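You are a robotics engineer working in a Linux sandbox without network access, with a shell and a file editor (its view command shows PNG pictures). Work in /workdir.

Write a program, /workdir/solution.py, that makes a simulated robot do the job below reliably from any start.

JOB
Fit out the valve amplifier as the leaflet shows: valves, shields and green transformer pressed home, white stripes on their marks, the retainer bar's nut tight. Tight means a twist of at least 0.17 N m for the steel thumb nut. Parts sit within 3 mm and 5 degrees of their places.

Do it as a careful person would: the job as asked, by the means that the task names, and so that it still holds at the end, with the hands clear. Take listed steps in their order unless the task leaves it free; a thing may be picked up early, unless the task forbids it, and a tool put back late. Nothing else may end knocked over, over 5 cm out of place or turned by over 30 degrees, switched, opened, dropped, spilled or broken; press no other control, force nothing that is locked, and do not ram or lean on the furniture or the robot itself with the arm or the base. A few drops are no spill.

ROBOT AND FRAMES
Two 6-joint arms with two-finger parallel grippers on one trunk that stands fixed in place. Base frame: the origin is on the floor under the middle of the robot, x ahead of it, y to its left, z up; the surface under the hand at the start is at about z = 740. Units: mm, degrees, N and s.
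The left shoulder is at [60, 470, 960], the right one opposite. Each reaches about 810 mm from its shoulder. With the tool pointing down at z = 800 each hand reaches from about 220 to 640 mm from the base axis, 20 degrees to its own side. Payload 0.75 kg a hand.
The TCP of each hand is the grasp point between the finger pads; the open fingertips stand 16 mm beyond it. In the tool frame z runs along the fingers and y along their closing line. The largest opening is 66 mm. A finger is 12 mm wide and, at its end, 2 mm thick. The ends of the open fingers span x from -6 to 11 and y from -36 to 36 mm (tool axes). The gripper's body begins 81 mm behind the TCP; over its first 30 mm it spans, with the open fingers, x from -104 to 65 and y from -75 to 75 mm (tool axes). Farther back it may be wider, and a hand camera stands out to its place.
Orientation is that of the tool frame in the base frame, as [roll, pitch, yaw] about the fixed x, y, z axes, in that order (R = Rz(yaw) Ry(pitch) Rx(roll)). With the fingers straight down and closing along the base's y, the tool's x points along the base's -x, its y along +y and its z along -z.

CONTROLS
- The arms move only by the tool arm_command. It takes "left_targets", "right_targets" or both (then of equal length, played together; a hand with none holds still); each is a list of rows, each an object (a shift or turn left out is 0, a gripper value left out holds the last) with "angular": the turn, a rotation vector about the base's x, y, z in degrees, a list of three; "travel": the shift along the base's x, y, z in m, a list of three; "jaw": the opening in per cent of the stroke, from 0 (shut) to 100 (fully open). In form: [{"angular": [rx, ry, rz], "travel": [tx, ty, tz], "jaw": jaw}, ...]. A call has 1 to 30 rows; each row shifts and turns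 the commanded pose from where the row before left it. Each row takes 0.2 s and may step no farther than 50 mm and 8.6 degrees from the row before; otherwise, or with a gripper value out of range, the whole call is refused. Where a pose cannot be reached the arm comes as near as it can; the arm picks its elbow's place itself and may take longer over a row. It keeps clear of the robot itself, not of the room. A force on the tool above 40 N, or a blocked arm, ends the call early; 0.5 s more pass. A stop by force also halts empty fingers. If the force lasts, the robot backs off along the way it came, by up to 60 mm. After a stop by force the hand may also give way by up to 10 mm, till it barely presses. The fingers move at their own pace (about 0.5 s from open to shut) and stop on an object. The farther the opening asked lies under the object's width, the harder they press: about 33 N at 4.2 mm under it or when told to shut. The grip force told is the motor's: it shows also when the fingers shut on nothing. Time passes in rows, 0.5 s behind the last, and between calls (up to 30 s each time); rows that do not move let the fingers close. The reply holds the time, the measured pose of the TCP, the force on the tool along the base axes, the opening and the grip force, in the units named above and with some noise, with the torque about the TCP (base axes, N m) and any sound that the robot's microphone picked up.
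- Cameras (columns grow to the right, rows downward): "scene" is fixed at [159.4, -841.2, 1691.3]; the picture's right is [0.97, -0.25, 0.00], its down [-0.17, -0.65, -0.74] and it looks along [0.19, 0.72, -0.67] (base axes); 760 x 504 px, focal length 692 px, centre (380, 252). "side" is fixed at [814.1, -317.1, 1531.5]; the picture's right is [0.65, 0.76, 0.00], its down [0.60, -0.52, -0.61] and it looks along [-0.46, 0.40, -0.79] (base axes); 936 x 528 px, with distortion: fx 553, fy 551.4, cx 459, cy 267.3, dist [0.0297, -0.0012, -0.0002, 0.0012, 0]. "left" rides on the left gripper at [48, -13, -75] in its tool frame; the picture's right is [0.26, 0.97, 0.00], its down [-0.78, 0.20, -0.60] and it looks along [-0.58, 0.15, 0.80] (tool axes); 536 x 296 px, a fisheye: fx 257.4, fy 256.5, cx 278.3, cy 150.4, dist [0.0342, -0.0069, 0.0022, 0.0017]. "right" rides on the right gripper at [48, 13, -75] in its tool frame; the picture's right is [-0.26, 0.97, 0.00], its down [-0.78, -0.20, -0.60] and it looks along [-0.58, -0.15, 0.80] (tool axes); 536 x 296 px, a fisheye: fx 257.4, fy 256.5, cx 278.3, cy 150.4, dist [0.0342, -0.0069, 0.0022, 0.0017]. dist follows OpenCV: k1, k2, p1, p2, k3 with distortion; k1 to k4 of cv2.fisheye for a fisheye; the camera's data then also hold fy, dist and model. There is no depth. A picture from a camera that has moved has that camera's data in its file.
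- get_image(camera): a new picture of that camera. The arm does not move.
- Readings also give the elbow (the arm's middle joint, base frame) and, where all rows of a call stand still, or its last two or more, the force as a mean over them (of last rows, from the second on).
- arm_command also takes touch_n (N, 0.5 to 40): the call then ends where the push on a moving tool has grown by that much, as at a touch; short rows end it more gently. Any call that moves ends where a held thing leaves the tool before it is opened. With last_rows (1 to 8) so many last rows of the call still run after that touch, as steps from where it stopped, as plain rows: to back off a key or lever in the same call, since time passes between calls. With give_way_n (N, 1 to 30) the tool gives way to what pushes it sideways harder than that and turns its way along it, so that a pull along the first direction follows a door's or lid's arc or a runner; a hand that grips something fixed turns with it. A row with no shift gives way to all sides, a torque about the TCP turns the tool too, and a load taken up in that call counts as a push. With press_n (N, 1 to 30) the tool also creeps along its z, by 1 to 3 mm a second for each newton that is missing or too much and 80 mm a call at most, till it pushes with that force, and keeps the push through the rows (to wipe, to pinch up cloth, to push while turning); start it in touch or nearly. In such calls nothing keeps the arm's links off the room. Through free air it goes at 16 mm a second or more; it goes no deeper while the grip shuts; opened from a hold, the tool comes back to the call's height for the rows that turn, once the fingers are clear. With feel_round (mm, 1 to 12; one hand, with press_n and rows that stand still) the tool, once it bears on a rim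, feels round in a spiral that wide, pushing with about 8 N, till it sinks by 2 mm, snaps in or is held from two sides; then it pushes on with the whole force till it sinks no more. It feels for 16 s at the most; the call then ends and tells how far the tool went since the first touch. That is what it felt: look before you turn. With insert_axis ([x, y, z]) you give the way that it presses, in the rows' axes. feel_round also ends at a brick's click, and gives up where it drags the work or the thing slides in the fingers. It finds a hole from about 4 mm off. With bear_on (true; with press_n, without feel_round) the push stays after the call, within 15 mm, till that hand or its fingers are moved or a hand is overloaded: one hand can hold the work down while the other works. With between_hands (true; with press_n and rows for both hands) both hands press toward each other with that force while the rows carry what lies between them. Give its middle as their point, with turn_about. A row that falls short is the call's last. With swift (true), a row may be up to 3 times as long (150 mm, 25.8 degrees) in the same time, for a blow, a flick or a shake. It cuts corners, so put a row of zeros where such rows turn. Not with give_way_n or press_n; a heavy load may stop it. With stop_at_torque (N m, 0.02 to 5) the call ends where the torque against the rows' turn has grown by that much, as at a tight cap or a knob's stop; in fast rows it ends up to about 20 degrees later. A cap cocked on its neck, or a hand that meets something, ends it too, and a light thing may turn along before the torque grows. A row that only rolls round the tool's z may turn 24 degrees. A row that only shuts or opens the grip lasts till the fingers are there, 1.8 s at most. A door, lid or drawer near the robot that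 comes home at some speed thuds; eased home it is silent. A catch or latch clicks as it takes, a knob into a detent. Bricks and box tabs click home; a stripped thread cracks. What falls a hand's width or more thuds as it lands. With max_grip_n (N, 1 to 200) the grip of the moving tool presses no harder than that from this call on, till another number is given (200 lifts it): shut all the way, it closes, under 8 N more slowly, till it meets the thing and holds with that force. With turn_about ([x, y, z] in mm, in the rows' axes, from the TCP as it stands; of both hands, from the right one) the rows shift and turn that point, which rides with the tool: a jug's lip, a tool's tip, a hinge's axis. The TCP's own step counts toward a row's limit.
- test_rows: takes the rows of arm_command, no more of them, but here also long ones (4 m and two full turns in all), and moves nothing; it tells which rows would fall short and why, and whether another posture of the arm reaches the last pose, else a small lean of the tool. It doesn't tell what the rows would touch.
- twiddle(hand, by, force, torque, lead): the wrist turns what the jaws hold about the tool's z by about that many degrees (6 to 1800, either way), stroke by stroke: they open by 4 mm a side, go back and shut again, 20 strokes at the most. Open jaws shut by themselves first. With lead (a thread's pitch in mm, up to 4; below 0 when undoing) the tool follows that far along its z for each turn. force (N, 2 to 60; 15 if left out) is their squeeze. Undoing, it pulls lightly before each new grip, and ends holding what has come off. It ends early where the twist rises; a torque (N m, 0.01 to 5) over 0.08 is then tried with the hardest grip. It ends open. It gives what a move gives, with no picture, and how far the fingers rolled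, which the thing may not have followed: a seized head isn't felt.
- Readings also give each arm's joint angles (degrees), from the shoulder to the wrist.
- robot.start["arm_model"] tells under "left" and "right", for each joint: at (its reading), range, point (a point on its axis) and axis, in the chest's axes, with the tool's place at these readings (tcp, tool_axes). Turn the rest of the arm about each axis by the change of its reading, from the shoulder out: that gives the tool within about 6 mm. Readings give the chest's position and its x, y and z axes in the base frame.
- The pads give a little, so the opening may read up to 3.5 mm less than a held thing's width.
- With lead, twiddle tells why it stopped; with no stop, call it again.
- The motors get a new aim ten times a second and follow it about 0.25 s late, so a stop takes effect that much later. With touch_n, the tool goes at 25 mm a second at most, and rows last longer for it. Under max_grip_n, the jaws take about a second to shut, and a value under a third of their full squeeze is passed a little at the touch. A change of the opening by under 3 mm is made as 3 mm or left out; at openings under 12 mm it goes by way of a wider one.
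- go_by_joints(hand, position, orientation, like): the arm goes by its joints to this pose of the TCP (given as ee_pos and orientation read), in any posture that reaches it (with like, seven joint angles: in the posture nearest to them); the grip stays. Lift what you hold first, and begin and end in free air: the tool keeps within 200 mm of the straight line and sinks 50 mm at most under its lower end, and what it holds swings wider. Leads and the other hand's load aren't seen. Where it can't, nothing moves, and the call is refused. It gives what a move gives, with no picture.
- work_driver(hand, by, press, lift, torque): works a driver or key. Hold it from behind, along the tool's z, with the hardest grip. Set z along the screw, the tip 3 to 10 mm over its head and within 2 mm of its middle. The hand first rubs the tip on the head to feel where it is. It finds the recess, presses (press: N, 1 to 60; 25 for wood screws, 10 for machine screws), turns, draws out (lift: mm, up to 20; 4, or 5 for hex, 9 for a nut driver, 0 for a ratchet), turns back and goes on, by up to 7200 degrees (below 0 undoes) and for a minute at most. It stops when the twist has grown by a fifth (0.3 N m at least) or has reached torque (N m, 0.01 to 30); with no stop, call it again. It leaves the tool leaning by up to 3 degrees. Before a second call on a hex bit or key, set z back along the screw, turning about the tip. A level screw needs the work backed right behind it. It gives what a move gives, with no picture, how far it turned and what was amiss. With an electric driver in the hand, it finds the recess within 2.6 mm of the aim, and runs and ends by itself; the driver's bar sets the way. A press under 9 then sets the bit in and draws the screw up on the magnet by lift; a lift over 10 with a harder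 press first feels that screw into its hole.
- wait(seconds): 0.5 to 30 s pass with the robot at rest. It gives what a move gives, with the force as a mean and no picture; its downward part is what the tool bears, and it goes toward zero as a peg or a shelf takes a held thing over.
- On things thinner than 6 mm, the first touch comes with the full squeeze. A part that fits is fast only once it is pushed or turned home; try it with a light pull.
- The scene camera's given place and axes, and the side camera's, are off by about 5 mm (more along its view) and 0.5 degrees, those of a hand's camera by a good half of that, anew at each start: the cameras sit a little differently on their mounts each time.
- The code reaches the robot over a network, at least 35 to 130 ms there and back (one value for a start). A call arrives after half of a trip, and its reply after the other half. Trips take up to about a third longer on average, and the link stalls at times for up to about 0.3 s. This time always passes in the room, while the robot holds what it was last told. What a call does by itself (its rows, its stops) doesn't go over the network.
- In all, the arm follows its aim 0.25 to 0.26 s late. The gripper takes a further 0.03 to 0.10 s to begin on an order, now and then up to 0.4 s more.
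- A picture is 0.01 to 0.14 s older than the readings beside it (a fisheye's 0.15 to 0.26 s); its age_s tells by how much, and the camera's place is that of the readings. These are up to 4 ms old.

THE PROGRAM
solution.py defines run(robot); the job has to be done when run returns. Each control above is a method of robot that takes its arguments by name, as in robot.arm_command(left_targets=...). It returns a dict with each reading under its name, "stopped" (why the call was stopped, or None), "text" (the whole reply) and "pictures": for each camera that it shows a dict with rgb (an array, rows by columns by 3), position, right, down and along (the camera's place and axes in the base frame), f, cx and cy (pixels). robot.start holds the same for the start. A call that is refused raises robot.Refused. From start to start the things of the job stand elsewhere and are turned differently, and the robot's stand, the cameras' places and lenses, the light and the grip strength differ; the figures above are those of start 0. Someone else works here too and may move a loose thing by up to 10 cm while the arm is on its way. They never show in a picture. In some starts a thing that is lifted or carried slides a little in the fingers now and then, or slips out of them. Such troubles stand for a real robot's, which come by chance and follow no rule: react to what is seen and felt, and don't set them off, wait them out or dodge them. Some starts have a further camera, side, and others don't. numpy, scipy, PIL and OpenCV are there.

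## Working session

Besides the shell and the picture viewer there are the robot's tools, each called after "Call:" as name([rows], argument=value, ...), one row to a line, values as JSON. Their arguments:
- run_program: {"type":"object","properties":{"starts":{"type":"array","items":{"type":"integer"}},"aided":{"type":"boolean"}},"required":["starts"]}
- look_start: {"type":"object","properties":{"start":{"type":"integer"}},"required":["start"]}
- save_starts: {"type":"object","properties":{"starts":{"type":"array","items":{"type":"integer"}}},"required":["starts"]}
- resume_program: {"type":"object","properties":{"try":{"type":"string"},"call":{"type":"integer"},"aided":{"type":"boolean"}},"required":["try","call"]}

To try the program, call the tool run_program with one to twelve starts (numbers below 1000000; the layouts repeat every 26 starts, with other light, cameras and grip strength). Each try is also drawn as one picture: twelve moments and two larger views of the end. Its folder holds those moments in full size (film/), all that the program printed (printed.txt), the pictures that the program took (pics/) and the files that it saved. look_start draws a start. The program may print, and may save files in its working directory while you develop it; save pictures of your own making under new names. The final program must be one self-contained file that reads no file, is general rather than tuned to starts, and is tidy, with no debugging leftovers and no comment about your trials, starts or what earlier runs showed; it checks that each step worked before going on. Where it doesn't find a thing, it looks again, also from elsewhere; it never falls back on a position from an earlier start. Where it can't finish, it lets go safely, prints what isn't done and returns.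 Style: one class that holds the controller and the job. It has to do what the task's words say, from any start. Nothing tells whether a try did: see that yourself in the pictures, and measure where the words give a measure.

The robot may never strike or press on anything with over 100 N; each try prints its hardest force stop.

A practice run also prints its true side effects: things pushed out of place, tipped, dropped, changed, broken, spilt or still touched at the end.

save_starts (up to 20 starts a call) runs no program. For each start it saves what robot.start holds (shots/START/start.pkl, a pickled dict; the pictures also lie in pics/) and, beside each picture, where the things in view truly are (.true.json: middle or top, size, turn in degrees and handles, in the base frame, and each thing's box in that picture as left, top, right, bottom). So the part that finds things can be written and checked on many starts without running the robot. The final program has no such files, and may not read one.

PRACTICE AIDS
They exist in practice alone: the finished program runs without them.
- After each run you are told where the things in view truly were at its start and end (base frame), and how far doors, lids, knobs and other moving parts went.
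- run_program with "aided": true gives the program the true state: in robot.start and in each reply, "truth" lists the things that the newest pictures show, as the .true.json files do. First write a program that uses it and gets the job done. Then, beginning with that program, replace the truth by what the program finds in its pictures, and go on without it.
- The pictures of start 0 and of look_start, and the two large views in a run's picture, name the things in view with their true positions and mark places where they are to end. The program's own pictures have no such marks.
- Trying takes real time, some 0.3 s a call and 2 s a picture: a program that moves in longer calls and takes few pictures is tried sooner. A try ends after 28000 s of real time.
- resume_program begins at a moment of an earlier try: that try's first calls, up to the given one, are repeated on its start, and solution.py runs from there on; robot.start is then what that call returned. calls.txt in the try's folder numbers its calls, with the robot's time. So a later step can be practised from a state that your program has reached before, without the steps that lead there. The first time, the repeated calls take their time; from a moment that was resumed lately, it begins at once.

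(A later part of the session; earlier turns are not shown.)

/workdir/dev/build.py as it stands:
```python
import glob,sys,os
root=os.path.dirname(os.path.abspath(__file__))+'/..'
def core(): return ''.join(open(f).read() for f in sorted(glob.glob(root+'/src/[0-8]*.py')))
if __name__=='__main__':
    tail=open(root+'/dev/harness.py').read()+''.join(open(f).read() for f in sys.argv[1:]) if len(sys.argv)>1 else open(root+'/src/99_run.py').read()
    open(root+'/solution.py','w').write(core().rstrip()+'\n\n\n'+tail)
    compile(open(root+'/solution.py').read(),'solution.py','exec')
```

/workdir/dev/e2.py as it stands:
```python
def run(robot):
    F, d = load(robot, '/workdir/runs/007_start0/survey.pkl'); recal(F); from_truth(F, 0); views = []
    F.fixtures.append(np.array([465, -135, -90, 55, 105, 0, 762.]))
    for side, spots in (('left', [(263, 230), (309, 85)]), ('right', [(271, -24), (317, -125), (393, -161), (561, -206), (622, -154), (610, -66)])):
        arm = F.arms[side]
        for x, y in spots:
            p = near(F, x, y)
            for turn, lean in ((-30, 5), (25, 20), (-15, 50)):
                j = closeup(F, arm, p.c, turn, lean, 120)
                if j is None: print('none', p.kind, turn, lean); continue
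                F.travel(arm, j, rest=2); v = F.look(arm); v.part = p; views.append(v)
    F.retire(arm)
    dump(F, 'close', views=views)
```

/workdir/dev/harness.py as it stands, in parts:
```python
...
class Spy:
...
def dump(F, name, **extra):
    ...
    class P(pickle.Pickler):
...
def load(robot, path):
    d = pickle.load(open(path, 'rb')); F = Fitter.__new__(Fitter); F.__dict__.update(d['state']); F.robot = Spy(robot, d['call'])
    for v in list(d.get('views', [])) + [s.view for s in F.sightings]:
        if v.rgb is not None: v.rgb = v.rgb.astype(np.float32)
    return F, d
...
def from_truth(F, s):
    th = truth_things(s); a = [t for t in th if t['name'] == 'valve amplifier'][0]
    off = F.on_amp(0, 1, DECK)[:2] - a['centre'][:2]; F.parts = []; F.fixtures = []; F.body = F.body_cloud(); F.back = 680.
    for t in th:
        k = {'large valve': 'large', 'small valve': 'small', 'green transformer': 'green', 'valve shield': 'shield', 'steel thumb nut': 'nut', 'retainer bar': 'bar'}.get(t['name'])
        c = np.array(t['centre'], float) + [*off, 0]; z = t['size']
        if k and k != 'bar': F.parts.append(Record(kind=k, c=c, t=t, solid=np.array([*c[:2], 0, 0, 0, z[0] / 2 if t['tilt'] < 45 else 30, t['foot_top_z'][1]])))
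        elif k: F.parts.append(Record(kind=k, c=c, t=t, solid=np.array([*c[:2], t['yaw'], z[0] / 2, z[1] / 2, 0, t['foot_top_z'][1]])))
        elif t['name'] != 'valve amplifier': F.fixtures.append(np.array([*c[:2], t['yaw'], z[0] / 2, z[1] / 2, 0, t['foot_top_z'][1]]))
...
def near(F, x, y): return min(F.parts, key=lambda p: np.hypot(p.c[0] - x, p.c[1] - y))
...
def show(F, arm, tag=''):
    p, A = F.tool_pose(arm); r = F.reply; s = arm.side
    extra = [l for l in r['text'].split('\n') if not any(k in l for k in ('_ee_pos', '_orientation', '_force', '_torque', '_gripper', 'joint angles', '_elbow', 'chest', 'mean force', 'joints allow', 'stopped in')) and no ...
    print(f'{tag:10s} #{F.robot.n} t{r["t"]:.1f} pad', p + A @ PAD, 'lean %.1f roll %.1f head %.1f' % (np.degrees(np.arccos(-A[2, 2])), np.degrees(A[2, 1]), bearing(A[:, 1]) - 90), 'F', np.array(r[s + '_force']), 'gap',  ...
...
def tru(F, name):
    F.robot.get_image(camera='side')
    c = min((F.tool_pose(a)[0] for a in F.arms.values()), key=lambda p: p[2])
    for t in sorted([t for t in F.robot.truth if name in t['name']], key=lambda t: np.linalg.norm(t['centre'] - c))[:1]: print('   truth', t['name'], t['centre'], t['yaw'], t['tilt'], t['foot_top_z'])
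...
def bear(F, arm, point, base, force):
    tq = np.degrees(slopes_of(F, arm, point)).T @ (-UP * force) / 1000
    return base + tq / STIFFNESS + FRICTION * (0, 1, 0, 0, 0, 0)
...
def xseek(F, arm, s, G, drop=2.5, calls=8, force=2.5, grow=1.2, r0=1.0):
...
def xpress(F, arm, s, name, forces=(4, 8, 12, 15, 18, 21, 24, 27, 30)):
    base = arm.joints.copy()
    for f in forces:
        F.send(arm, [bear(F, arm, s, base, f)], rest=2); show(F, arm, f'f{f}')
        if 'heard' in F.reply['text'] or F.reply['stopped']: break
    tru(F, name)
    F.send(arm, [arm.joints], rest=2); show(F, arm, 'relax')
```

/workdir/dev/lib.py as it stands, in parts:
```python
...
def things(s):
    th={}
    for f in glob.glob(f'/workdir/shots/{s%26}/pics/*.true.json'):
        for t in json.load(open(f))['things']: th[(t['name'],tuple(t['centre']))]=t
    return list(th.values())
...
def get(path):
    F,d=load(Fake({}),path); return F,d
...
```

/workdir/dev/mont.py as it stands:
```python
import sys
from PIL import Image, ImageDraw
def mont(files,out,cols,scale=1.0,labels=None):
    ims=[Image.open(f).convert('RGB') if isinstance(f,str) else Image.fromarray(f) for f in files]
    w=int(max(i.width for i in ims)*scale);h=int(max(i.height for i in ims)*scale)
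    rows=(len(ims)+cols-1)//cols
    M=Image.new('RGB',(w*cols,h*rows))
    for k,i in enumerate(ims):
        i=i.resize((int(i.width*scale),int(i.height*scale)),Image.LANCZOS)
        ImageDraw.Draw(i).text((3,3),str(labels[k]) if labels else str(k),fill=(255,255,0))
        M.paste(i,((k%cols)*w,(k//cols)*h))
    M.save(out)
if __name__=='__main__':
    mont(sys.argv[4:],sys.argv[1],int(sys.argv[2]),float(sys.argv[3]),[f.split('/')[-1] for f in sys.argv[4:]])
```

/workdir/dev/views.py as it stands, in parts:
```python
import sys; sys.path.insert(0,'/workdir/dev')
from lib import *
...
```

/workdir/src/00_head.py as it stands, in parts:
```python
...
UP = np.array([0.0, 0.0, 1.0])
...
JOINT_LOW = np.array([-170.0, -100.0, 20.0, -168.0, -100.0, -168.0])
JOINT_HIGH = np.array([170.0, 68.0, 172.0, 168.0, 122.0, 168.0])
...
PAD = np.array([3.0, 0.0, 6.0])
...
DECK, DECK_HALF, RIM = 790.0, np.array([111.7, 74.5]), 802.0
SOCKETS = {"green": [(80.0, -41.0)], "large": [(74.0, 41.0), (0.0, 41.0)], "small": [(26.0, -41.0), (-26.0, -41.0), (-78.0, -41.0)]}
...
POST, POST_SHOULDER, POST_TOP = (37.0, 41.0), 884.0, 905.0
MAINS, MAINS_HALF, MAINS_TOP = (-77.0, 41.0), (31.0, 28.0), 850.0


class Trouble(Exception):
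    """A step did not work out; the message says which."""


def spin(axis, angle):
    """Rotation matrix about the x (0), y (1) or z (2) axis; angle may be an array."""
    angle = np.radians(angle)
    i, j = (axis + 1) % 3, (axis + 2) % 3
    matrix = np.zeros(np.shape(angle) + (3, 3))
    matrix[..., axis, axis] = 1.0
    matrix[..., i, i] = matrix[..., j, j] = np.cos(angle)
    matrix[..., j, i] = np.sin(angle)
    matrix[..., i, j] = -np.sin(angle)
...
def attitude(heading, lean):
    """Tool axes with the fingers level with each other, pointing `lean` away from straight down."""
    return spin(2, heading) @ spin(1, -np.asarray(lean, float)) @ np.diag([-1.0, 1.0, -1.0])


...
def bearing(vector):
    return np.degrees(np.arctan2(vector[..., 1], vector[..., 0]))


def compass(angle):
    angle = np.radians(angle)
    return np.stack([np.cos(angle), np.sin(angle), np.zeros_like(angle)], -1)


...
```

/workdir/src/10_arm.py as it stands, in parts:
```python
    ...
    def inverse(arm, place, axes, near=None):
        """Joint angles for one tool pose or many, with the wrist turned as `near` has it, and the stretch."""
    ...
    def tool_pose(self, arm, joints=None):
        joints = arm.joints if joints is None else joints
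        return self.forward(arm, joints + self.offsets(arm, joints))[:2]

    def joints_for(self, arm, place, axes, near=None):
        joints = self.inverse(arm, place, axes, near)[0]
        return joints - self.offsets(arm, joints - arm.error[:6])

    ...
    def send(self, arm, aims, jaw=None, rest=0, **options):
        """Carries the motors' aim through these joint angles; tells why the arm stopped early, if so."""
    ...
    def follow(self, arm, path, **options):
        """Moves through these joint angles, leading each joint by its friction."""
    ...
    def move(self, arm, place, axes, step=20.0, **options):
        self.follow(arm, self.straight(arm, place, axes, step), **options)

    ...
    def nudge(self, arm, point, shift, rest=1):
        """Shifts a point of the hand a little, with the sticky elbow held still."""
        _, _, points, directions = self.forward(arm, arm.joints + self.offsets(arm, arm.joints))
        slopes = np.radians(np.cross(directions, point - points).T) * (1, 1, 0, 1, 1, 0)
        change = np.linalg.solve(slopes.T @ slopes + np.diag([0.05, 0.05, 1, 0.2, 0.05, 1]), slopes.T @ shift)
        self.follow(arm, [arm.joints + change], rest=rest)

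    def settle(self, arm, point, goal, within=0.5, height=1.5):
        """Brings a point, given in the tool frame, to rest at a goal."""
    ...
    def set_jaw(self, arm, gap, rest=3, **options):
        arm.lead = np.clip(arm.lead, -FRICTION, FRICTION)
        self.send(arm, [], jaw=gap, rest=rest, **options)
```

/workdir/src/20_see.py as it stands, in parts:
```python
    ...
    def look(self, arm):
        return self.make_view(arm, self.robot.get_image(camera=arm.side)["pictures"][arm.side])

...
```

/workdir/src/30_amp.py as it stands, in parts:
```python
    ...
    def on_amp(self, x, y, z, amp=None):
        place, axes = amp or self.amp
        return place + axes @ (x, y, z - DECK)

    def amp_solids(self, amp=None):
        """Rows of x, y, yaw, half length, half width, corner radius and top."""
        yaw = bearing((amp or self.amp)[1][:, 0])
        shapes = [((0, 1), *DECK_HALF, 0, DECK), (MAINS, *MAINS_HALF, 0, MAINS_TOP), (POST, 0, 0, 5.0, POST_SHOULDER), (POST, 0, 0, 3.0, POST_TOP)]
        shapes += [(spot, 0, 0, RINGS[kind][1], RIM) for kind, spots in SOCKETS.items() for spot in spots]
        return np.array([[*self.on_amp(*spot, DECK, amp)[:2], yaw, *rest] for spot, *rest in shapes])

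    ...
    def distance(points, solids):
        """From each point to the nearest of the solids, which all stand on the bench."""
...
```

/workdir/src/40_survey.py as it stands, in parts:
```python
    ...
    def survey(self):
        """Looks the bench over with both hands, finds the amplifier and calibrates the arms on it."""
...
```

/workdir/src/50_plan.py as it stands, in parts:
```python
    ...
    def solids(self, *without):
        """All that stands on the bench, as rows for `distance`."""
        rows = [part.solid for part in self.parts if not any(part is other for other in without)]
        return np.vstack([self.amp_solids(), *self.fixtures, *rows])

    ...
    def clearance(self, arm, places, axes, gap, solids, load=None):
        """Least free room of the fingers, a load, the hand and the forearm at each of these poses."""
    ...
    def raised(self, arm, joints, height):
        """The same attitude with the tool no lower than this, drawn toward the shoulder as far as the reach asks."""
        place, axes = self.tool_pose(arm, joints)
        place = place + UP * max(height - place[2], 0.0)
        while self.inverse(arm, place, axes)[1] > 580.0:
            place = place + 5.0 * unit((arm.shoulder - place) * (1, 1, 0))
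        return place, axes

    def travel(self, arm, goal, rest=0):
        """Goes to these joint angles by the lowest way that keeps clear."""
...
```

```bash
cd /workdir; cat > dev/feas.py <<'EOF'
import sys; sys.path.insert(0,'/workdir/dev')
from lib import *
F,d=get('/workdir/runs/007_start0/survey.pkl')
for a in F.arms.values(): a.error[:]=0
SH={'small':(10.5,56,(24,30,36),796),'large':(16.5,95,(26,45,58,70),792),'green':(16.5,61,(28,40,50),792),'shield':(14,66,(30,42,54),790),'nut':(12,14,(11,),892)}
leans=np.arange(-30,66,5.); heads=np.arange(0,360,10.)
def ok(arm,c,kind,foot,solids,h):
    r,H,_,_=SH[kind]
    A=attitude(heads[None,:],leans[:,None]); P=np.array([*c[:2],foot+h])-A@PAD
    J,S=F.inverse(arm,P,A); good=(S<585)&np.all((J>JOINT_LOW)&(J<JOINT_HIGH),-1)&(np.abs(J[...,4])>8)
    room=np.full(good.shape,-9.)
    if good.any():
        room[good]=F.clearance(arm,P[good],A[good],2*r+10,solids)
        own=np.array([[*c[:2],0,0,0,r,foot+H]]); body=(P[good][:,None]+F.body@np.swapaxes(A[good],-1,-2))
        room[good]=np.minimum(room[good],F.distance(body,own).min(-1)-4)
    return room
for s in map(int,sys.argv[1:]):
    t0=time.time(); th=things(s); a=[t for t in th if t['name']=='valve amplifier'][0]
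    F.amp=(np.array([*a['centre'][:2],DECK])-spin(2,a['yaw'])@(0,1,0),spin(2,a['yaw'])); from_truth(F,s); F.back=690
    out=[]
    full=[np.array([*F.on_amp(*q,DECK)[:2],0,0,0,SH[k][0],SH[k][3]+SH[k][1]]) for k in SOCKETS for q in SOCKETS[k]]
    for p in F.parts:
        if p.kind=='bar' or p.t['tilt']>45: continue
        res=''
        for arm in F.arms.values():
            m=max(ok(arm,p.c,p.kind,p.t['foot_top_z'][0],F.solids(p),h).max() for h in SH[p.kind][2]); res+=' %3.0f'%m
        out.append(p.kind[:2]+res)
    print(s,'pick',' |'.join(out)); out=[]
    for i,(k,q) in enumerate([(k,q) for k in SOCKETS for q in SOCKETS[k]]+[('shield',q) for q in SOCKETS['small']]+[('nut',POST)]):
        c=F.on_amp(*q,DECK); so=np.vstack([F.amp_solids(),*F.fixtures,*[r for r in full if np.hypot(*(r[:2]-c[:2]))>5]])
        so=so[(np.hypot(*(so[:,:2]-c[:2]).T)>2)|(so[:,6]<803)]
        if k in('shield','nut'): so=np.vstack([so]+[[*F.on_amp(*u,DECK)[:2],0,0,0,14,856] for u in SOCKETS['small'] if u!=q])
        res=''
        for arm in F.arms.values():
            R=np.max([ok(arm,c,k,SH[k][3],so,h) for h in SH[k][2]],0); res+=' %3.0f/%2d'%(R.max(),(R>2).sum(1).max())
        out.append(k[:2]+res)
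    print('   put',' |'.join(out))
EOF
python3 dev/feas.py $(seq 0 25)
```

```text
0 pick la  -9  20 |la  -9  25 |sm  -9  -7 |sm  25  25 |sm  -9  25 |gr  25  25 |sh  25  25 |sh  25  22 |sh  25  -1 |nu   4  -9
   put gr  17/13  25/33 |la   8/ 2  25/11 |la  25/10   3/ 1 |sm  15/26  11/ 5 |sm  20/34  14/ 4 |sm  20/34   4/ 1 |sh  21/33  17/11 |sh  25/34  13/ 6 |sh  25/34   3/ 2 |nu  19/14  19/12
1 pick la  25  25 |la   4  25 |sm  19  16 |sm  25  25 |gr  -9  -9 |sh  25  25 |sh  25  25 |sh  25   7 |nu   4  -9
   put gr  25/34  -9/ 0 |la  25/21  -9/ 0 |la  25/20   3/ 1 |sm  13/25  -9/ 0 |sm  19/15  -5/ 0 |sm  18/13  20/ 4 |sh  18/34  -9/ 0 |sh  20/16   4/ 1 |sh  21/13  25/ 6 |nu  19/34  -9/ 0
2 pick la  25  25 |la   2  24 |sm  25   2 |sm  25  25 |sm  23  23 |gr  20  -9 |sh  25  21 |sh  25  25 |sh  23  -9 |nu   3  -9
   put gr  25/34  25/13 |la  24/14  25/ 8 |la  25/20  -9/ 0 |sm  16/25   2/ 0 |sm  20/33  -3/ 0 |sm  20/34  -9/ 0 |sh  20/34   9/ 3 |sh  25/33  -4/ 0 |sh  25/34  -9/ 0 |nu  20/33  16/ 6
3 pick la  25  25 |la  25  25 |sm  -9  19 |sm  -7  -9 |sm  -9  13 |gr  -9  -9 |sh  25  -9 |sh  25  -9 |sh  25  25 |nu  -9  -9
   put gr  18/15  25/13 |la  11/ 3  25/ 7 |la  25/11  -5/ 0 |sm  16/25   6/ 1 |sm  20/33   1/ 0 |sm  20/34  -9/ 0 |sh  20/34   9/ 3 |sh  25/33  -4/ 0 |sh  25/34  -9/ 0 |nu  20/14  14/ 6
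4 pick la  -3  25 |la  -9  25 |sm  -2  -9 |sm  25  25 |gr   6  25 |sh  21  23 |sh  25  25 |sh  25  25 |nu   3   4
   put gr  16/11  25/33 |la  11/ 3  25/11 |la  25/11   9/ 2 |sm  16/25  12/10 |sm  20/33  14/ 9 |sm  20/34  10/ 2 |sh  20/27  17/16 |sh  25/33  16/10 |sh  25/34   9/ 5 |nu  20/13  20/13
5 pick la  25  25 |la  25  25 |sm   3  15 |sm  -8  20 |sm  -9  25 |gr  -9  25 |sh  25  25 |sh  25  25 |sh  25  25 |nu  -9   0
   put gr  25/10  -4/ 0 |la  25/18  14/ 4 |la  20/ 6  25/13 |sm   0/ 0  -1/ 0 |sm  -4/ 0  16/ 8 |sm  -5/ 0  20/16 |sh   7/ 3   7/ 2 |sh   3/ 1  20/10 |sh  -5/ 0  25/16 |nu  19/17  19/14
6 pick la  -4  -9 |la  25  25 |gr  25  25 |sh  25  -9 |sh  25  23 |sh  25  21 |nu   4   4
   put gr  19/16  25/ 9 |la  14/ 3  12/ 3 |la  25/11  -9/ 0 |sm  14/24  -1/ 0 |sm  20/34  -9/ 0 |sm  20/33  -9/ 0 |sh  20/33  -1/ 0 |sh  25/34  -9/ 0 |sh  25/33  -9/ 0 |nu  19/14  -9/ 0
7 pick la  25  25 |la  -9  25 |sm  25  25 |sm  12  12 |sm  25  15 |gr  25  25 |sh  25  -9 |sh   1  22 |sh  25  25 |nu   3   3
   put gr  25/34  -9/ 0 |la  25/20  16/ 6 |la  25/18   2/ 0 |sm  16/27  -9/ 0 |sm  20/33  -9/ 0 |sm  20/33  -9/ 0 |sh  20/34  -9/ 0 |sh  24/33  -9/ 0 |sh  24/32  -9/ 0 |nu  20/34  11/ 7
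8 pick la  22  25 |la  -9  25 |sm  23  25 |sm  25  25 |sm  25  25 |gr  25  25 |sh  25  15 |sh  25  25 |sh  25  25 |nu   4   3
   put gr  25/11  -9/ 0 |la  25/20  -9/ 0 |la  25/19  18/ 6 |sm   3/ 1  -9/ 0 |sm   8/ 3   7/ 1 |sm  10/ 2  20/ 7 |sh   8/ 6  -9/ 0 |sh   7/ 5   7/ 2 |sh   8/ 3  25/ 8 |nu  19/34  16/ 4
9 pick la  -9  25 |la  -9  25 |sm  -9  13 |sm  -2  25 |sm  15  15 |gr  -1  11 |sh  25  25 |sh  25  21 |sh  25  25 |nu   4   4
   put gr  19/34  25/16 |la  14/ 4  25/10 |la  25/11  -1/ 0 |sm  15/26   9/ 4 |sm  20/34   8/ 2 |sm  20/33  -1/ 0 |sh  21/33  16/ 7 |sh  25/34   8/ 4 |sh  25/33  -1/ 0 |nu  19/16  19/11
10 pick la  -9  24 |la  -9  22 |sm   9  24 |sm  -9  25 |sm  11  25 |gr  -9  25 |sh  25  20 |sh  17  20 |sh  25  25 |nu  -9   4
   put gr  -9/ 0  14/ 8 |la  -7/ 0  -2/ 0 |la  25/ 9  20/ 7 |sm  -9/ 0  11/ 9 |sm   4/ 1  19/13 |sm  20/ 7  20/34 |sh  -9/ 0  15/10 |sh   6/ 2  24/14 |sh  24/ 8  25/34 |nu  18/ 7  14/ 8
11 pick la  25  25 |la  -9  25 |sm  25  25 |sm  -9   4 |sm  25  25 |gr  25  25 |sh  25  -9 |sh  23  -9 |sh  24  -2 |nu   4   3
   put gr  16/10  25/10 |la  14/ 4   3/ 1 |la  25/13  -9/ 0 |sm  14/24  12/ 4 |sm  20/33  13/ 3 |sm  20/34   7/ 2 |sh  20/28   8/ 4 |sh  25/33   7/ 2 |sh  25/34   2/ 1 |nu  19/14  -9/ 0
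12 pick la  -9   6 |la  -9  25 |sm  25  25 |sm  25  25 |sm  25  25 |gr  -9  -9 |sh  25  23 |sh  25  18 |sh  10  -9 |nu   4   4
   put gr  18/17  25/13 |la  14/ 3  25/ 8 |la  25/10  -5/ 0 |sm  16/25   5/ 1 |sm  20/33   1/ 0 |sm  20/34  -9/ 0 |sh  20/34   9/ 5 |sh  25/33  -1/ 0 |sh  25/34  -9/ 0 |nu  20/15  15/ 7
13 pick la  25  25 |la  -9  25 |sm  18  20 |sm  -9  -4 |sm  20  20 |gr  -9  25 |sh  25  25 |sh  25  25 |sh  25  25 |nu   4  -9
   put gr  12/ 5  25/34 |la  -1/ 0  25/ 8 |la  25/ 9   1/ 0 |sm  11/ 7  11/ 7 |sm  19/15  13/ 6 |sm  20/34  12/ 3 |sh  17/ 9  17/12 |sh  24/15  12/ 8 |sh  25/34   7/ 2 |nu  18/ 8  19/11
14 pick la  -9  18 |la  -9  25 |sm  15  17 |sm  -9  25 |gr  -9  25 |sh  25  25 |sh  25  25 |sh  25  25 |nu  -9   4
   put gr  12/ 5  25/16 |la  -2/ 0  25/ 8 |la  25/10  -0/ 0 |sm  13/ 9  11/ 6 |sm  20/18  14/ 4 |sm  20/34   9/ 2 |sh  21/11  17/ 9 |sh  25/17  10/ 6 |sh  25/34   5/ 1 |nu  19/10  15/ 9
15 pick la  -9  25 |la  -9  25 |sm  -9  25 |sm   5  12 |gr  -4  25 |sh  -9  18 |sh  25  25 |sh  25  25 |nu   3   4
   put gr  25/14  25/ 5 |la  22/ 7  25/13 |la  -1/ 0  14/ 3 |sm  12/ 4  -2/ 0 |sm  13/ 3  -9/ 0 |sm   8/ 2  -9/ 0 |sh  12/ 8   2/ 1 |sh   7/ 4  -8/ 0 |sh   3/ 1  -9/ 0 |nu  14/ 7  19/13
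16 pick la  -9  25 |la  -9  25 |sm  19  25 |sm  22  24 |sm  -9  -1 |gr  25  25 |sh  25  17 |sh  25  25 |sh  25  16 |nu   4   4
   put gr  25/34  25/ 3 |la  25/10  25/11 |la   5/ 1  -1/ 0 |sm  11/ 9  -9/ 0 |sm  13/ 8  -9/ 0 |sm  12/ 3  -9/ 0 |sh  17/13  -9/ 0 |sh  14/ 9  -9/ 0 |sh   9/ 3  -9/ 0 |nu  19/12  19/11
17 pick la  20  25 |la  25  25 |sm  -9  25 |sm  13  25 |gr  25  25 |sh  25  25 |sh  25  25 |sh  25  19 |nu   4   4
   put gr  25/34  22/ 2 |la  25/20  25/10 |la  23/10   3/ 1 |sm  15/24  -9/ 0 |sm  20/34  -9/ 0 |sm  20/34  -9/ 0 |sh  21/33  -6/ 0 |sh  25/34  -9/ 0 |sh  24/28  -9/ 0 |nu  19/34  19/12
18 pick la  23  -9 |la  25  25 |sm  25  -9 |sm  -9   1 |gr  25  25 |sh  17   2 |sh  25  -9 |sh  23  -9 |nu   4   3
   put gr  25/34  25/13 |la  25/17  25/ 8 |la  25/20  -9/ 0 |sm  15/27   2/ 1 |sm  20/33  -2/ 0 |sm  20/34  -9/ 0 |sh  21/34   9/ 3 |sh  25/33  -4/ 0 |sh  25/34  -9/ 0 |nu  19/33  16/ 6
19 pick la  -9  25 |la  -9  25 |sm  21  23 |sm  -9  25 |sm  24  25 |gr  -9  25 |sh  -9  -0 |sh  25  25 |sh  25  25 |nu   4   4
   put gr  11/ 5  25/34 |la  -2/ 0  25/17 |la  25/10  18/ 7 |sm  13/ 8  16/25 |sm  20/16  19/34 |sm  20/34  19/12 |sh  19/11  20/33 |sh  25/16  24/34 |sh  25/34  23/12 |nu  20/ 9  20/16
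20 pick la   8  25 |la  -9  25 |sm  -9  -5 |sm  25  -3 |sm  -9  25 |gr  25  25 |sh  20  -9 |sh  25  25 |sh  25  20 |nu   4   4
   put gr  19/27  25/16 |la  14/ 5  25/11 |la  25/11  -1/ 0 |sm  15/24  12/ 4 |sm  20/34   8/ 2 |sm  20/34  -2/ 0 |sh  21/33  15/ 8 |sh  25/34  10/ 4 |sh  25/34  -1/ 0 |nu  19/14  19/11
21 pick la   6  23 |la  -9  25 |sm  -2  -9 |sm  25  25 |sm  13  13 |gr  20  25 |sh  25   6 |sh  25  25 |sh  25  24 |nu   4   4
   put gr  18/15  25/34 |la  14/ 4  25/10 |la  25/11   2/ 0 |sm  16/25  12/ 6 |sm  20/34  14/ 4 |sm  20/34   6/ 1 |sh  20/34  16/11 |sh  25/34  12/ 6 |sh  25/34   3/ 2 |nu  20/14  20/13
22 pick la  25  25 |la  -9  25 |sm  19  19 |sm   8  -9 |sm  15  -9 |gr   9   9 |sh  25  -9 |sh  25  25 |sh  24  19 |nu   4  -9
   put gr  25/34  25/12 |la  25/18  25/ 8 |la  25/20  -9/ 0 |sm  16/25   1/ 0 |sm  20/33  -4/ 0 |sm  20/34  -9/ 0 |sh  20/34   8/ 3 |sh  25/33  -6/ 0 |sh  25/34  -9/ 0 |nu  20/33  15/ 6
23 pick la  12  16 |la  -9  25 |sm  -9  -1 |sm  10  10 |sm  -9  25 |gr  25  25 |sh  25  25 |sh  25  25 |sh  25  22 |nu   4   4
   put gr  18/15  25/34 |la  14/ 4  25/10 |la  25/11   2/ 0 |sm  16/25  12/ 6 |sm  20/34  14/ 4 |sm  20/34   6/ 1 |sh  20/34  16/11 |sh  25/34  12/ 6 |sh  25/34   3/ 2 |nu  20/14  20/13
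24 pick la  -9  25 |la  -9  25 |sm  25  25 |sm  -9  25 |sm  -9  25 |gr  -9  25 |sh  25  12 |sh  25  20 |sh  25  25 |nu   4   4
   put gr  15/ 5  25/14 |la  -2/ 0  25/ 9 |la  17/ 6  -2/ 0 |sm  11/ 7  11/ 3 |sm  17/11   7/ 2 |sm  20/17  -2/ 0 |sh  14/ 8  13/ 6 |sh  20/12   6/ 3 |sh  25/17  -3/ 0 |nu  13/ 7  18/ 9
25 pick la  -9  22 |la  -9  25 |sm  15  23 |sm   5  19 |sm  25  25 |gr  -9  25 |sh  25  17 |sh  25  25 |sh  25  25 |nu   4   4
   put gr  14/ 7  25/34 |la  -0/ 0  25/10 |la  23/ 8   5/ 1 |sm  12/ 9  12/ 7 |sm  20/15  13/ 6 |sm  20/34   8/ 2 |sh  17/10  17/11 |sh  24/15  12/ 7 |sh  25/34   6/ 3 |nu  16/ 9  19/12
```

```bash
cd /workdir; python3 - <<'EOF'
import sys; sys.path.insert(0,'dev')
from lib import *
names={}
for s in range(26):
    th=things(s)
    for t in th: names.setdefault(t['name'],[]).append((s,t['centre'],t['size'],t['yaw'],t['tilt'],t['foot_top_z']))
    ps=[t for t in th if any(k in t['name'] for k in('small v','large v','green tr','shield','nut'))]
    print(s,'max x',max(t['centre'][0] for t in ps),'y',min(t['centre'][1] for t in ps),max(t['centre'][1] for t in ps),[(t['name'],t['centre']) for t in th if 'leaf' in t['name']],[(t['centre'],t['yaw']) for t in th if 'rack' in t['name']])
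for k,v in names.items(): print(k,len(v),v[0])
EOF
cat shots/0/pics/000_side.true.json | head -c 1500
```

```text
0 max x 622.0 y -206.0 230.0 [] []
1 max x 614.0 y -154.0 255.0 [] []
2 max x 607.0 y -65.0 303.0 [] []
3 max x 678.0 y -179.0 247.0 [] [([518.0, -81.0, 751.0], -90.0)]
4 max x 623.0 y -205.0 76.0 [] []
5 max x 591.0 y -261.0 159.0 [] []
6 max x 647.0 y -135.0 260.0 [] [([528.0, -61.0, 751.0], -98.0)]
7 max x 611.0 y -174.0 264.0 [] [([456.0, -91.0, 751.0], -88.0)]
8 max x 615.0 y -219.0 205.0 [] [([459.0, -124.0, 751.0], -84.0)]
9 max x 623.0 y -204.0 204.0 [] []
10 max x 676.0 y -356.0 19.0 [] []
11 max x 630.0 y -150.0 256.0 [] []
12 max x 663.0 y -169.0 165.0 [] [([508.0, -97.0, 751.0], -94.0)]
13 max x 640.0 y -227.0 175.0 [] [([512.0, -196.0, 751.0], -91.0)]
14 max x 679.0 y -305.0 152.0 [] []
15 max x 661.0 y -355.0 32.0 [] []
16 max x 682.0 y -235.0 216.0 [] [([509.0, -206.0, 751.0], -89.0)]
17 max x 582.0 y -227.0 158.0 [] []
18 max x 622.0 y -61.0 313.0 [] []
19 max x 615.0 y -309.0 102.0 [] [([460.0, -218.0, 751.0], -90.0)]
20 max x 614.0 y -188.0 203.0 [] [([467.0, -130.0, 751.0], -92.0)]
21 max x 630.0 y -164.0 191.0 [] [([471.0, -137.0, 751.0], -93.0)]
22 max x 628.0 y -93.0 305.0 [] []
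23 max x 609.0 y -195.0 198.0 [] []
24 max x 675.0 y -253.0 159.0 [] []
25 max x 677.0 y -228.0 158.0 [] []
valve amplifier 26 (0, [461.0, 57.0, 822.0], [224.0, 150.0, 165.0], -93.0, 0, [740.0, 905.0])
retainer bar 26 (0, [317.0, -125.0, 756.0], [112.0, 34.0, 8.0], -80.0, 0, [752.0, 760.0])
large valve 52 (0, [610.0, -66.0, 787.0], [33.0, 33.0, 95.0], -35.0, 0, [740.0, 835.0])
small valve 78 (0, [604.0, -13.0, 768.0], [21.0, 21.0, 56.0], -164.0, 0, [740.0, 796.0])
green transformer 26 (0, [393.0, -161.0, 781.0], [33.0, 33.0, 61.0], -65.0, 0, [751.0, 812.0])
valve shield 78 (0, [309.0, 85.0, 773.0], [28.0, 28.0, 66.0], 87.0, 0, [740.0, 806.0])
steel thumb nut 26 (0, [263.0, 230.0, 747.0], [24.0, 24.0, 14.0], -92.0, 0, [740.0, 754.0])
orange block 31 (0, [410.0, 263.0, 765.0], [38.0, 38.0, 50.0], -94.0, 0, [740.0, 790.0])
short cream block 26 (0, [330.0, 263.0, 752.0], [38.0, 38.0, 25.0], -90.0, 0, [740.0, 765.0])
wooden rest 14 (0, [317.0, -125.0, 746.0], [48.0, 39.0, 12.0], 10.0, 0, [740.0, 752.0])
teal block 14 (0, [410.0, 337.0, 777.0], [38.0, 38.0, 75.0], -98.0, 0, [740.0, 815.0])
tall brown block 5 (1, [490.0, 387.0, 790.0], [38.0, 38.0, 100.0], -97.0, 0, [740.0, 840.0])
valve rack 10 (3, [518.0, -81.0, 751.0], [110.0, 210.0, 22.0], -90.0, 0, [740.0, 762.0])
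mixer faceplate 4 (7, [465.0, -275.0, 751.0], [170.0, 256.0, 23.0], -88.0, 0, [740.0, 763.0])
{"time_s": 0.0, "things": [{"name": "valve amplifier", "centre": [461.0, 57.0, 822.0], "size": [224.0, 150.0, 165.0], "yaw": -93.0, "tilt": 0, "foot_top_z": [740.0, 905.0], "box": [410, 240, 573, 382]}, {"name": "retainer bar", "centre": [317.0, -125.0, 756.0], "size": [112.0, 34.0, 8.0], "yaw": -80.0, "tilt": 0, "foot_top_z": [752.0, 760.0], "box": [319, 288, 383, 344]}, {"name": "large valve", "centre": [610.0, -66.0, 787.0], "size": [33.0, 33.0, 95.0], "yaw": -35.0, "tilt": 0, "foot_top_z": [740.0, 835.0], "box": [486, 390, 512, 433]}, {"name": "large valve", "centre": [622.0, -154.0, 787.0], "size": [33.0, 33.0, 95.0], "yaw": 85.0, "tilt": 0, "foot_top_z": [740.0, 835.0], "box": [445, 437, 470, 480]}, {"name": "small valve", "centre": [604.0, -13.0, 768.0], "size": [21.0, 21.0, 56.0], "yaw": -164.0, "tilt": 0, "foot_top_z": [740.0, 796.0], "box": [513, 381, 530, 404]}, {"name": "small valve", "centre": [271.0, -24.0, 768.0], "size": [21.0, 21.0, 56.0], "yaw": -52.0, "tilt": 0, "foot_top_z": [740.0, 796.0], "box": [377, 252, 391, 275]}, {"name": "small valve", "centre": [561.0, -206.0, 768.0], "size": [21.0, 21.0, 56.0], "yaw": 65.0, "tilt": 0, "foot_top_z": [740.0, 796.0], "box": [392, 443, 409, 467]}, {"name": "green transformer", "centre": [393.0, -161.0, 781.0], "size": [33.0, 33.0, 61.0], "yaw": -65.0, "tilt": 0, "foot_top_z": [751.0, 812.0], "box": [343, 331, 370, 365]}, {"name": "valve shield", "centre": [309.0, 85.0, 773.0], "size": [28.0, 28.0, 66.0], "yaw": 87.0,
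```

```bash
cd /workdir; python3 - <<'EOF'
s=open('src/00_head.py').read()
s=s.replace('''MAINS, MAINS_HALF, MAINS_TOP = (-77.0, 41.0), (31.0, 28.0), 850.0
''','''MAINS, MAINS_HALF, MAINS_TOP = (-77.0, 41.0), (31.0, 28.0), 850.0

# The parts: radius, height, where the pads may take them (along the heading, above the foot),
# how far along the fingers, and the height of the foot at home.
SHAPES = {
    "small": Record(radius=10.4, height=56.0, grips=[(0, 26), (0, 33), (0, 40)], depth=6.0, home=795.5),
    "large": Record(radius=16.5, height=95.0, grips=[(0, 44), (0, 57), (0, 70)], depth=6.0, home=791.5),
    "green": Record(radius=16.5, height=61.0, grips=[(0, 30), (0, 41), (0, 52)], depth=6.0, home=791.5),
    "shield": Record(radius=14.0, height=66.0, grips=[(0, 32), (0, 44), (0, 56)], depth=6.0, home=790.0),
    "bar": Record(radius=17.0, height=8.0, grips=[(0, 5), (-18, 5), (-36, 5)], depth=12.0, home=POST_SHOULDER),
    "nut": Record(radius=12.0, height=14.0, grips=[(0, 8.5)], depth=11.0, home=POST_SHOULDER + 8.0),
}
BAR_HALF = 56.0
LEANS = np.arange(-60.0, 76.0, 5.0)
''')
open('src/00_head.py','w').write(s)
EOF
cat > src/60_grasp.py <<'EOF'

    # ---------------------------------------------------------------- choosing grips

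    @staticmethod
    def solid_of(kind, foot, frame):
        shape = SHAPES[kind]
        middle = foot + frame[:, 2] * shape.height / 2
        if kind == "bar":
            return np.array([*middle[:2], bearing(frame[:, 0]), BAR_HALF, shape.radius, 0.0, middle[2] + 4 + BAR_HALF * abs(frame[2, 0])])
        slant = np.hypot(*frame[:2, 2])
        top = middle[2] + abs(frame[2, 2]) * shape.height / 2 + slant * shape.radius
        return np.array([*middle[:2], bearing(frame[:, 2]), slant * max(shape.height - 1.4 * shape.radius, 0.0) / 2, 0.0, shape.radius, top])

    @staticmethod
    def cloud_of(kind):
        """Points on a part's surface in its own frame."""
        shape = SHAPES[kind]
        if kind == "bar":
            return np.array([(x, y, 0.0) for x in np.linspace(-BAR_HALF, BAR_HALF, 9) for y in (-shape.radius, 0.0, shape.radius)])
        return np.vstack([shape.radius * compass(np.arange(0.0, 360.0, 45.0)) + z * UP for z in np.linspace(0.0, shape.height, 5)])

    def grip_table(self, arm, kind, foot, frame, solids, turns=None):
        """Tool poses round a part, by grip, lean and turn, and how well each one suits."""
        shape = SHAPES[kind]
        turns = np.arange(0.0, 360.0, 180.0 if kind == "bar" else 7.5) if turns is None else turns
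        turned = frame @ spin(2, turns)
        spots = np.array([(along, 0.0, height) for along, height in shape.grips])
        axes = np.broadcast_to(turned @ attitude(0.0, LEANS)[:, None], (len(spots), len(LEANS), len(turns), 3, 3))
        places = foot + np.einsum("tij,gj->gti", turned, spots)[:, None] - axes @ (PAD[0], 0.0, shape.depth)
        joints, stretch = self.inverse(arm, places, axes)
        usable = (stretch < 597.0) & (axes[..., 2, 2] < -0.2) & np.all((joints > JOINT_LOW + 6.0) & (joints < JOINT_HIGH - 6.0), axis=-1)
        usable &= (joints[..., 4] > 12.0) & (np.abs(axes[..., 2, 1]) < 0.7)
        merit = np.full(usable.shape, -99.0)
        if usable.any():
            room = self.clearance(arm, places[usable], axes[usable], 2.0 * shape.radius + 11.0, solids)
            body = places[usable][:, None] + self.body @ np.swapaxes(axes[usable], -1, -2)
            room = np.minimum(room, self.distance(body.astype(np.float32), [self.solid_of(kind, foot, frame)]).min(-1) - 3.0)
            merit[usable] = np.minimum(room, 9.0 + 0.1 * room)
            merit -= 0.2 * np.maximum(stretch - 565.0, 0.0) + 0.1 * np.maximum(28.0 - joints[..., 4], 0.0)
            merit -= 0.01 * np.maximum(np.abs(joints[..., 5]) - 90.0, 0.0) + 6.0 * np.abs(axes[..., 2, 1])
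            merit -= (0.02 * np.abs(LEANS - 15.0))[:, None] + 0.5 * np.arange(len(spots))[:, None, None]
        return Record(arm=arm, merit=merit, places=places, axes=axes, turns=turns, foot=foot, frame=frame)

    def grip_tables(self, kind, foot, frame, solids):
        return [self.grip_table(arm, kind, foot, frame, solids) for arm in self.arms.values()]

    @staticmethod
    def best_move(sources, targets):
        """The best grip with which one hand can both take a part and put it."""
        moves = []
        for source, target in zip(sources, targets):
            taking, putting = source.merit.max(-1), target.merit.max(-1)
            merit = 0.9 * np.minimum(taking, putting) + 0.1 * np.maximum(taking, putting)
            index = np.unravel_index(merit.argmax(), merit.shape)
            moves.append(Record(merit=merit[index], arm=source.arm, index=index, source=source, target=target))
        return max(moves, key=lambda move: move.merit)
EOF
cat >> dev/harness.py <<'EOF'
def parts_from_truth(F):
    for p in F.parts:
        t = p.t; p.frame = spin(2, t['yaw']); p.foot = np.array([*p.c[:2], t['foot_top_z'][0]]); p.solid = F.solid_of(p.kind, p.foot, p.frame); p.home = None
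def xmove(F, p, foot, frame, views, skip=()):
    so = F.solids(p); src = F.grip_tables(p.kind, p.foot, p.frame, so)
    so2 = F.solids(p, *skip); so2 = so2[(np.hypot(*(so2[:, :2] - foot[:2]).T) > 2) | (so2[:, 6] < 803) | (p.kind == 'bar')]
    dst = F.grip_tables(p.kind, foot, frame, so2); m = F.best_move(src, dst); arm = m.arm; sh = SHAPES[p.kind]
    i, j = m.source.merit[m.index].argmax(), m.target.merit[m.index].argmax()
    P, A = m.source.places[m.index][i], m.source.axes[m.index][i]; P2, A2 = m.target.places[m.index][j], m.target.axes[m.index][j]
    print(p.kind, arm.side, 'merit %.1f' % m.merit, sh.grips[m.index[0]], LEANS[m.index[1]], bearing(A[:, 1]) - 90, bearing(A2[:, 1]) - 90)
    pad = np.array([PAD[0], 0, sh.depth])
    F.travel(arm, F.joints_for(arm, *F.raised(arm, F.joints_for(arm, P, A), P[2] + sh.height - sh.grips[m.index[0]][1] + 30))); F.set_jaw(arm, 2 * sh.radius + 16); views.append(F.look(arm))
    F.move(arm, P + 6 * UP, A); F.settle(arm, pad, P + A @ pad); show(F, arm, 'at'); views.append(F.look(arm))
    F.set_jaw(arm, 0, max_grip_n=200); show(F, arm, 'shut'); views.append(F.look(arm))
    P, A1 = F.tool_pose(arm); p.cloud = (p.foot + F.cloud_of(p.kind) @ p.frame.T - P) @ A1; arm.holds = p
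    p.infoot = (p.foot - P) @ A1; p.infoot[1] = 0
    F.move(arm, *F.raised(arm, arm.joints, P[2] + 50)); views.append(F.look(arm))
    return arm, A2
def xhover(F, arm, p, goal, A, views, name, up=25):
    F.travel(arm, F.joints_for(arm, goal + up * UP - A @ p.infoot, A), rest=2); views.append(F.look(arm))
    F.move(arm, goal + 4 * UP - A @ p.infoot, A); F.settle(arm, p.infoot, goal + 3 * UP, 0.4); show(F, arm, 'near'); views.append(F.look(arm)); tru(F, name)
    return F.pad(arm) - 3 * UP
def xdone(F, arm, p, foot, frame, views, name):
    F.set_jaw(arm, 2 * SHAPES[p.kind].radius + 12); arm.holds = None; p.foot, p.frame = foot, frame; p.solid = F.solid_of(p.kind, foot, frame); views.append(F.look(arm))
    F.move(arm, *F.raised(arm, arm.joints, p.solid[6] + 40)); tru(F, name); views.append(F.look(arm))
EOF
cat > dev/e8.py <<'EOF'
def run(robot):
    F, d = load(robot, '/workdir/runs/021_start0/done.pkl'); views = []; parts_from_truth(F)
    near(F, 271, -24).solid = np.array([*F.on_amp(26, -41, RIM)[:2], 0, 0, 0, 10.5, 852])
    near(F, 393, -161).solid = np.array([*F.on_amp(80, -41, RIM)[:2], 0, 0, 0, 16.5, 853])
    n = near(F, 263, 230); n.foot += (41, -60, 0); n.c += (41, -60, 0); n.solid = F.solid_of('nut', n.foot, n.frame)
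    F.fixtures.append(np.array([450, 400, 0, 200, 150, 0, 840]))
    p = near(F, 622, -154); foot = F.on_amp(74, 41, 791.5)
    arm, A = xmove(F, p, foot, np.eye(3), views)
    s = F.on_amp(74, 41, RIM + 1); G = xhover(F, arm, p, s, A, views, 'large')
    xseek(F, arm, s, G); show(F, arm, 'sought'); tru(F, 'large'); views.append(F.look(arm))
    base = arm.joints.copy(); F.send(arm, [bear(F, arm, s, base, 6)], rest=2); show(F, arm, 'f6'); tru(F, 'large')
    F.send(arm, [arm.joints], rest=2)
    dump(F, 'done', views=views)
EOF
python3 dev/build.py dev/e8.py
```

```text
(no output)
```

Call:
resume_program(try="021_start0", call=194, aided=true)

```text
start 0: the program ran to its end; ended at 270 s after 25 calls; force stops 0; side effects: va large1 is still touched; picture: runs/022_start0/film.png
truly, at the start (base frame, mm): valve amplifier middle [461.0, 57.0, 822.0], turned -93.0 degrees; retainer bar middle [317.0, -125.0, 756.0], turned -80.0 degrees; large valve middle [610.0, -66.0, 787.0], turned -35.0 degrees; large valve middle [622.0, -154.0, 787.0], turned 85.0 degrees; small valve middle [604.0, -13.0, 768.0], turned -164.0 degrees; small valve middle [271.0, -24.0, 768.0], turned -52.0 degrees; small valve middle [561.0, -206.0, 768.0], turned 65.0 degrees; green transformer middle [393.0, -161.0, 781.0], turned -65.0 degrees; valve shield middle [309.0, 85.0, 773.0], turned 87.0 degrees; valve shield middle [326.0, 140.0, 773.0], turned -177.0 degrees; valve shield middle [342.0, 202.0, 773.0], turned 31.0 degrees; steel thumb nut middle [263.0, 230.0, 747.0], turned -92.0 degrees; orange block middle [410.0, 263.0, 765.0], turned -94.0 degrees; short cream block middle [330.0, 263.0, 752.0], turned -90.0 degrees; wooden rest middle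 [317.0, -125.0, 746.0], turned 10.0 degrees; teal block middle [410.0, 337.0, 777.0], turned -98.0 degrees
truly, at the end (base frame, mm): valve amplifier middle [461.0, 57.0, 822.0], turned -93.0 degrees; retainer bar middle [317.0, -125.0, 756.0], turned -80.0 degrees; large valve middle [610.0, -66.0, 787.0], turned -35.0 degrees; large valve middle [497.0, -20.0, 843.0], turned 150.0 degrees; small valve middle [604.0, -13.0, 768.0], turned -164.0 degrees; small valve middle [417.0, 33.0, 824.0], turned -51.0 degrees; small valve middle [561.0, -206.0, 768.0], turned 65.0 degrees; green transformer middle [415.0, -21.0, 823.0], turned -80.0 degrees; valve shield middle [309.0, 85.0, 773.0], turned 87.0 degrees; valve shield middle [326.0, 140.0, 773.0], turned -177.0 degrees; valve shield middle [342.0, 202.0, 773.0], turned 31.0 degrees; steel thumb nut middle [304.0, 170.0, 747.0], turned -92.0 degrees; valve rack middle [469.0, -132.0, 751.0], turned -90.0 degrees; wooden rest middle [317.0, -125.0, 746.0], turned 10.0 degrees; amplifier leaflet middle [767.0, 37.0, 873.0], turned -86.0 degrees; orange block middle [490.0, 263.0, 765.0], turned -88.0 degrees
large right merit 10.8 (0, 57) 25.0 9.999999999999972 75.00000000000003
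at         #200 t255.8 pad [ 617.24 -156.8   796.11] lean 25.1 roll -0.3 head 10.2 F [ 1.   2.  -4.8] gap 50.0 0.0  
shut       #202 t257.2 pad [ 617.3  -156.97  796.59] lean 25.0 roll -0.0 head 9.9 F [-2.4 -0.3 -0.2] gap 31.5 32.6  
near       #210 t265.2 pad [492.22 -22.76 862.44] lean 25.3 roll 0.1 head 75.0 F [-6.8 -4.9  1.6] gap 31.5 33.1  
   truth large valve [497.0, -21.0, 854.0] 150.0 0 [806.0, 902.0]
   seek [-0.3  0.6 -1. ] [-0.6  1.9 -4. ]
sought     #214 t267.8 pad [491.67 -20.84 855.39] lean 25.2 roll 0.2 head 74.9 F [1.7 1.  3.7] gap 31.5 32.9  
   truth large valve [497.0, -19.0, 847.0] 150.0 0 [799.0, 894.0]
f6         #217 t269.1 pad [491.44 -21.63 849.46] lean 24.7 roll 0.3 head 74.9 F [-9.9 -7.5  2.3] gap 31.5 32.7  
   truth large valve [497.0, -20.0, 841.0] 150.0 1 [793.0, 889.0]
dump done call 219 t 270.3
```

```bash
cd /workdir; cat >> dev/harness.py <<'EOF'
def orbit(F, arm, centre, angle, step=5., rise=0., start=None):
    joints = arm.joints if start is None else start; P, A = F.tool_pose(arm, joints); path = []
    n = int(abs(angle) / step) + 1
    for u in np.arange(1, n + 1) / n:
        R = spin(2, angle * u); joints = F.joints_for(arm, centre + R @ (P - centre) + UP * rise * u, R @ A, joints); path.append(joints)
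    return path
def xset(F, arm, p, foot, A, views, name):
    G = xhover(F, arm, p, foot, A, views, name)
    for k in range(4):
        F.nudge(arm, foot, UP * (G[2] - 1.5 - F.pad(arm)[2])); show(F, arm, 'down')
        if F.pad(arm)[2] < G[2] + .7: break
    tru(F, name); F.send(arm, [arm.joints]); xdone(F, arm, p, foot, np.eye(3), views, name)
def xinsert(F, arm, p, q, A, views, name, press=True):
    s = F.on_amp(*q, RIM + 1); G = xhover(F, arm, p, s, A, views, name)
    xseek(F, arm, s, G); show(F, arm, 'sought'); tru(F, name); views.append(F.look(arm))
    if press: xpress(F, arm, s, name)
EOF
cat > dev/e9.py <<'EOF'
def run(robot):
    F, d = load(robot, '/workdir/runs/022_start0/done.pkl'); views = []; arm = F.arms['right']; p = arm.holds
    c = F.on_amp(74, 41, 791.5); T = F.grip_table(arm, 'large', c, np.eye(3), F.solids(p))
    for g in range(3): print(g, [(LEANS[l], T.turns[T.merit[g, l] > 3][[0, -1]], (T.merit[g, l] > 3).sum()) for l in range(14, 26, 2) if (T.merit[g, l] > 3).any()])
    F.set_jaw(arm, 44); tru(F, 'large'); G = np.array([*c[:2], 849.])
    for k in range(2):
        F.follow(arm, orbit(F, arm, c, -58.5), rest=1); show(F, arm, 'back'); F.settle(arm, PAD, G); views.append(F.look(arm))
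        F.set_jaw(arm, 0); show(F, arm, 'shut'); tru(F, 'large')
        F.follow(arm, orbit(F, arm, c, 58.5), rest=1); show(F, arm, 'turned'); tru(F, 'large')
        if k == 0: F.set_jaw(arm, 44); tru(F, 'large')
    xpress(F, arm, c, 'large'); xdone(F, arm, p, c, np.eye(3), views, 'large')
    p = near(F, 610, -66); foot = np.array([305., -5, 740.]); near(F, 271, -24).c[:] = 0
    arm, A = xmove(F, p, foot, np.eye(3), views); xset(F, arm, p, foot, A, views, 'large')
    dump(F, 'done', views=views)
EOF
python3 dev/build.py dev/e9.py
```

```text
(no output)
```

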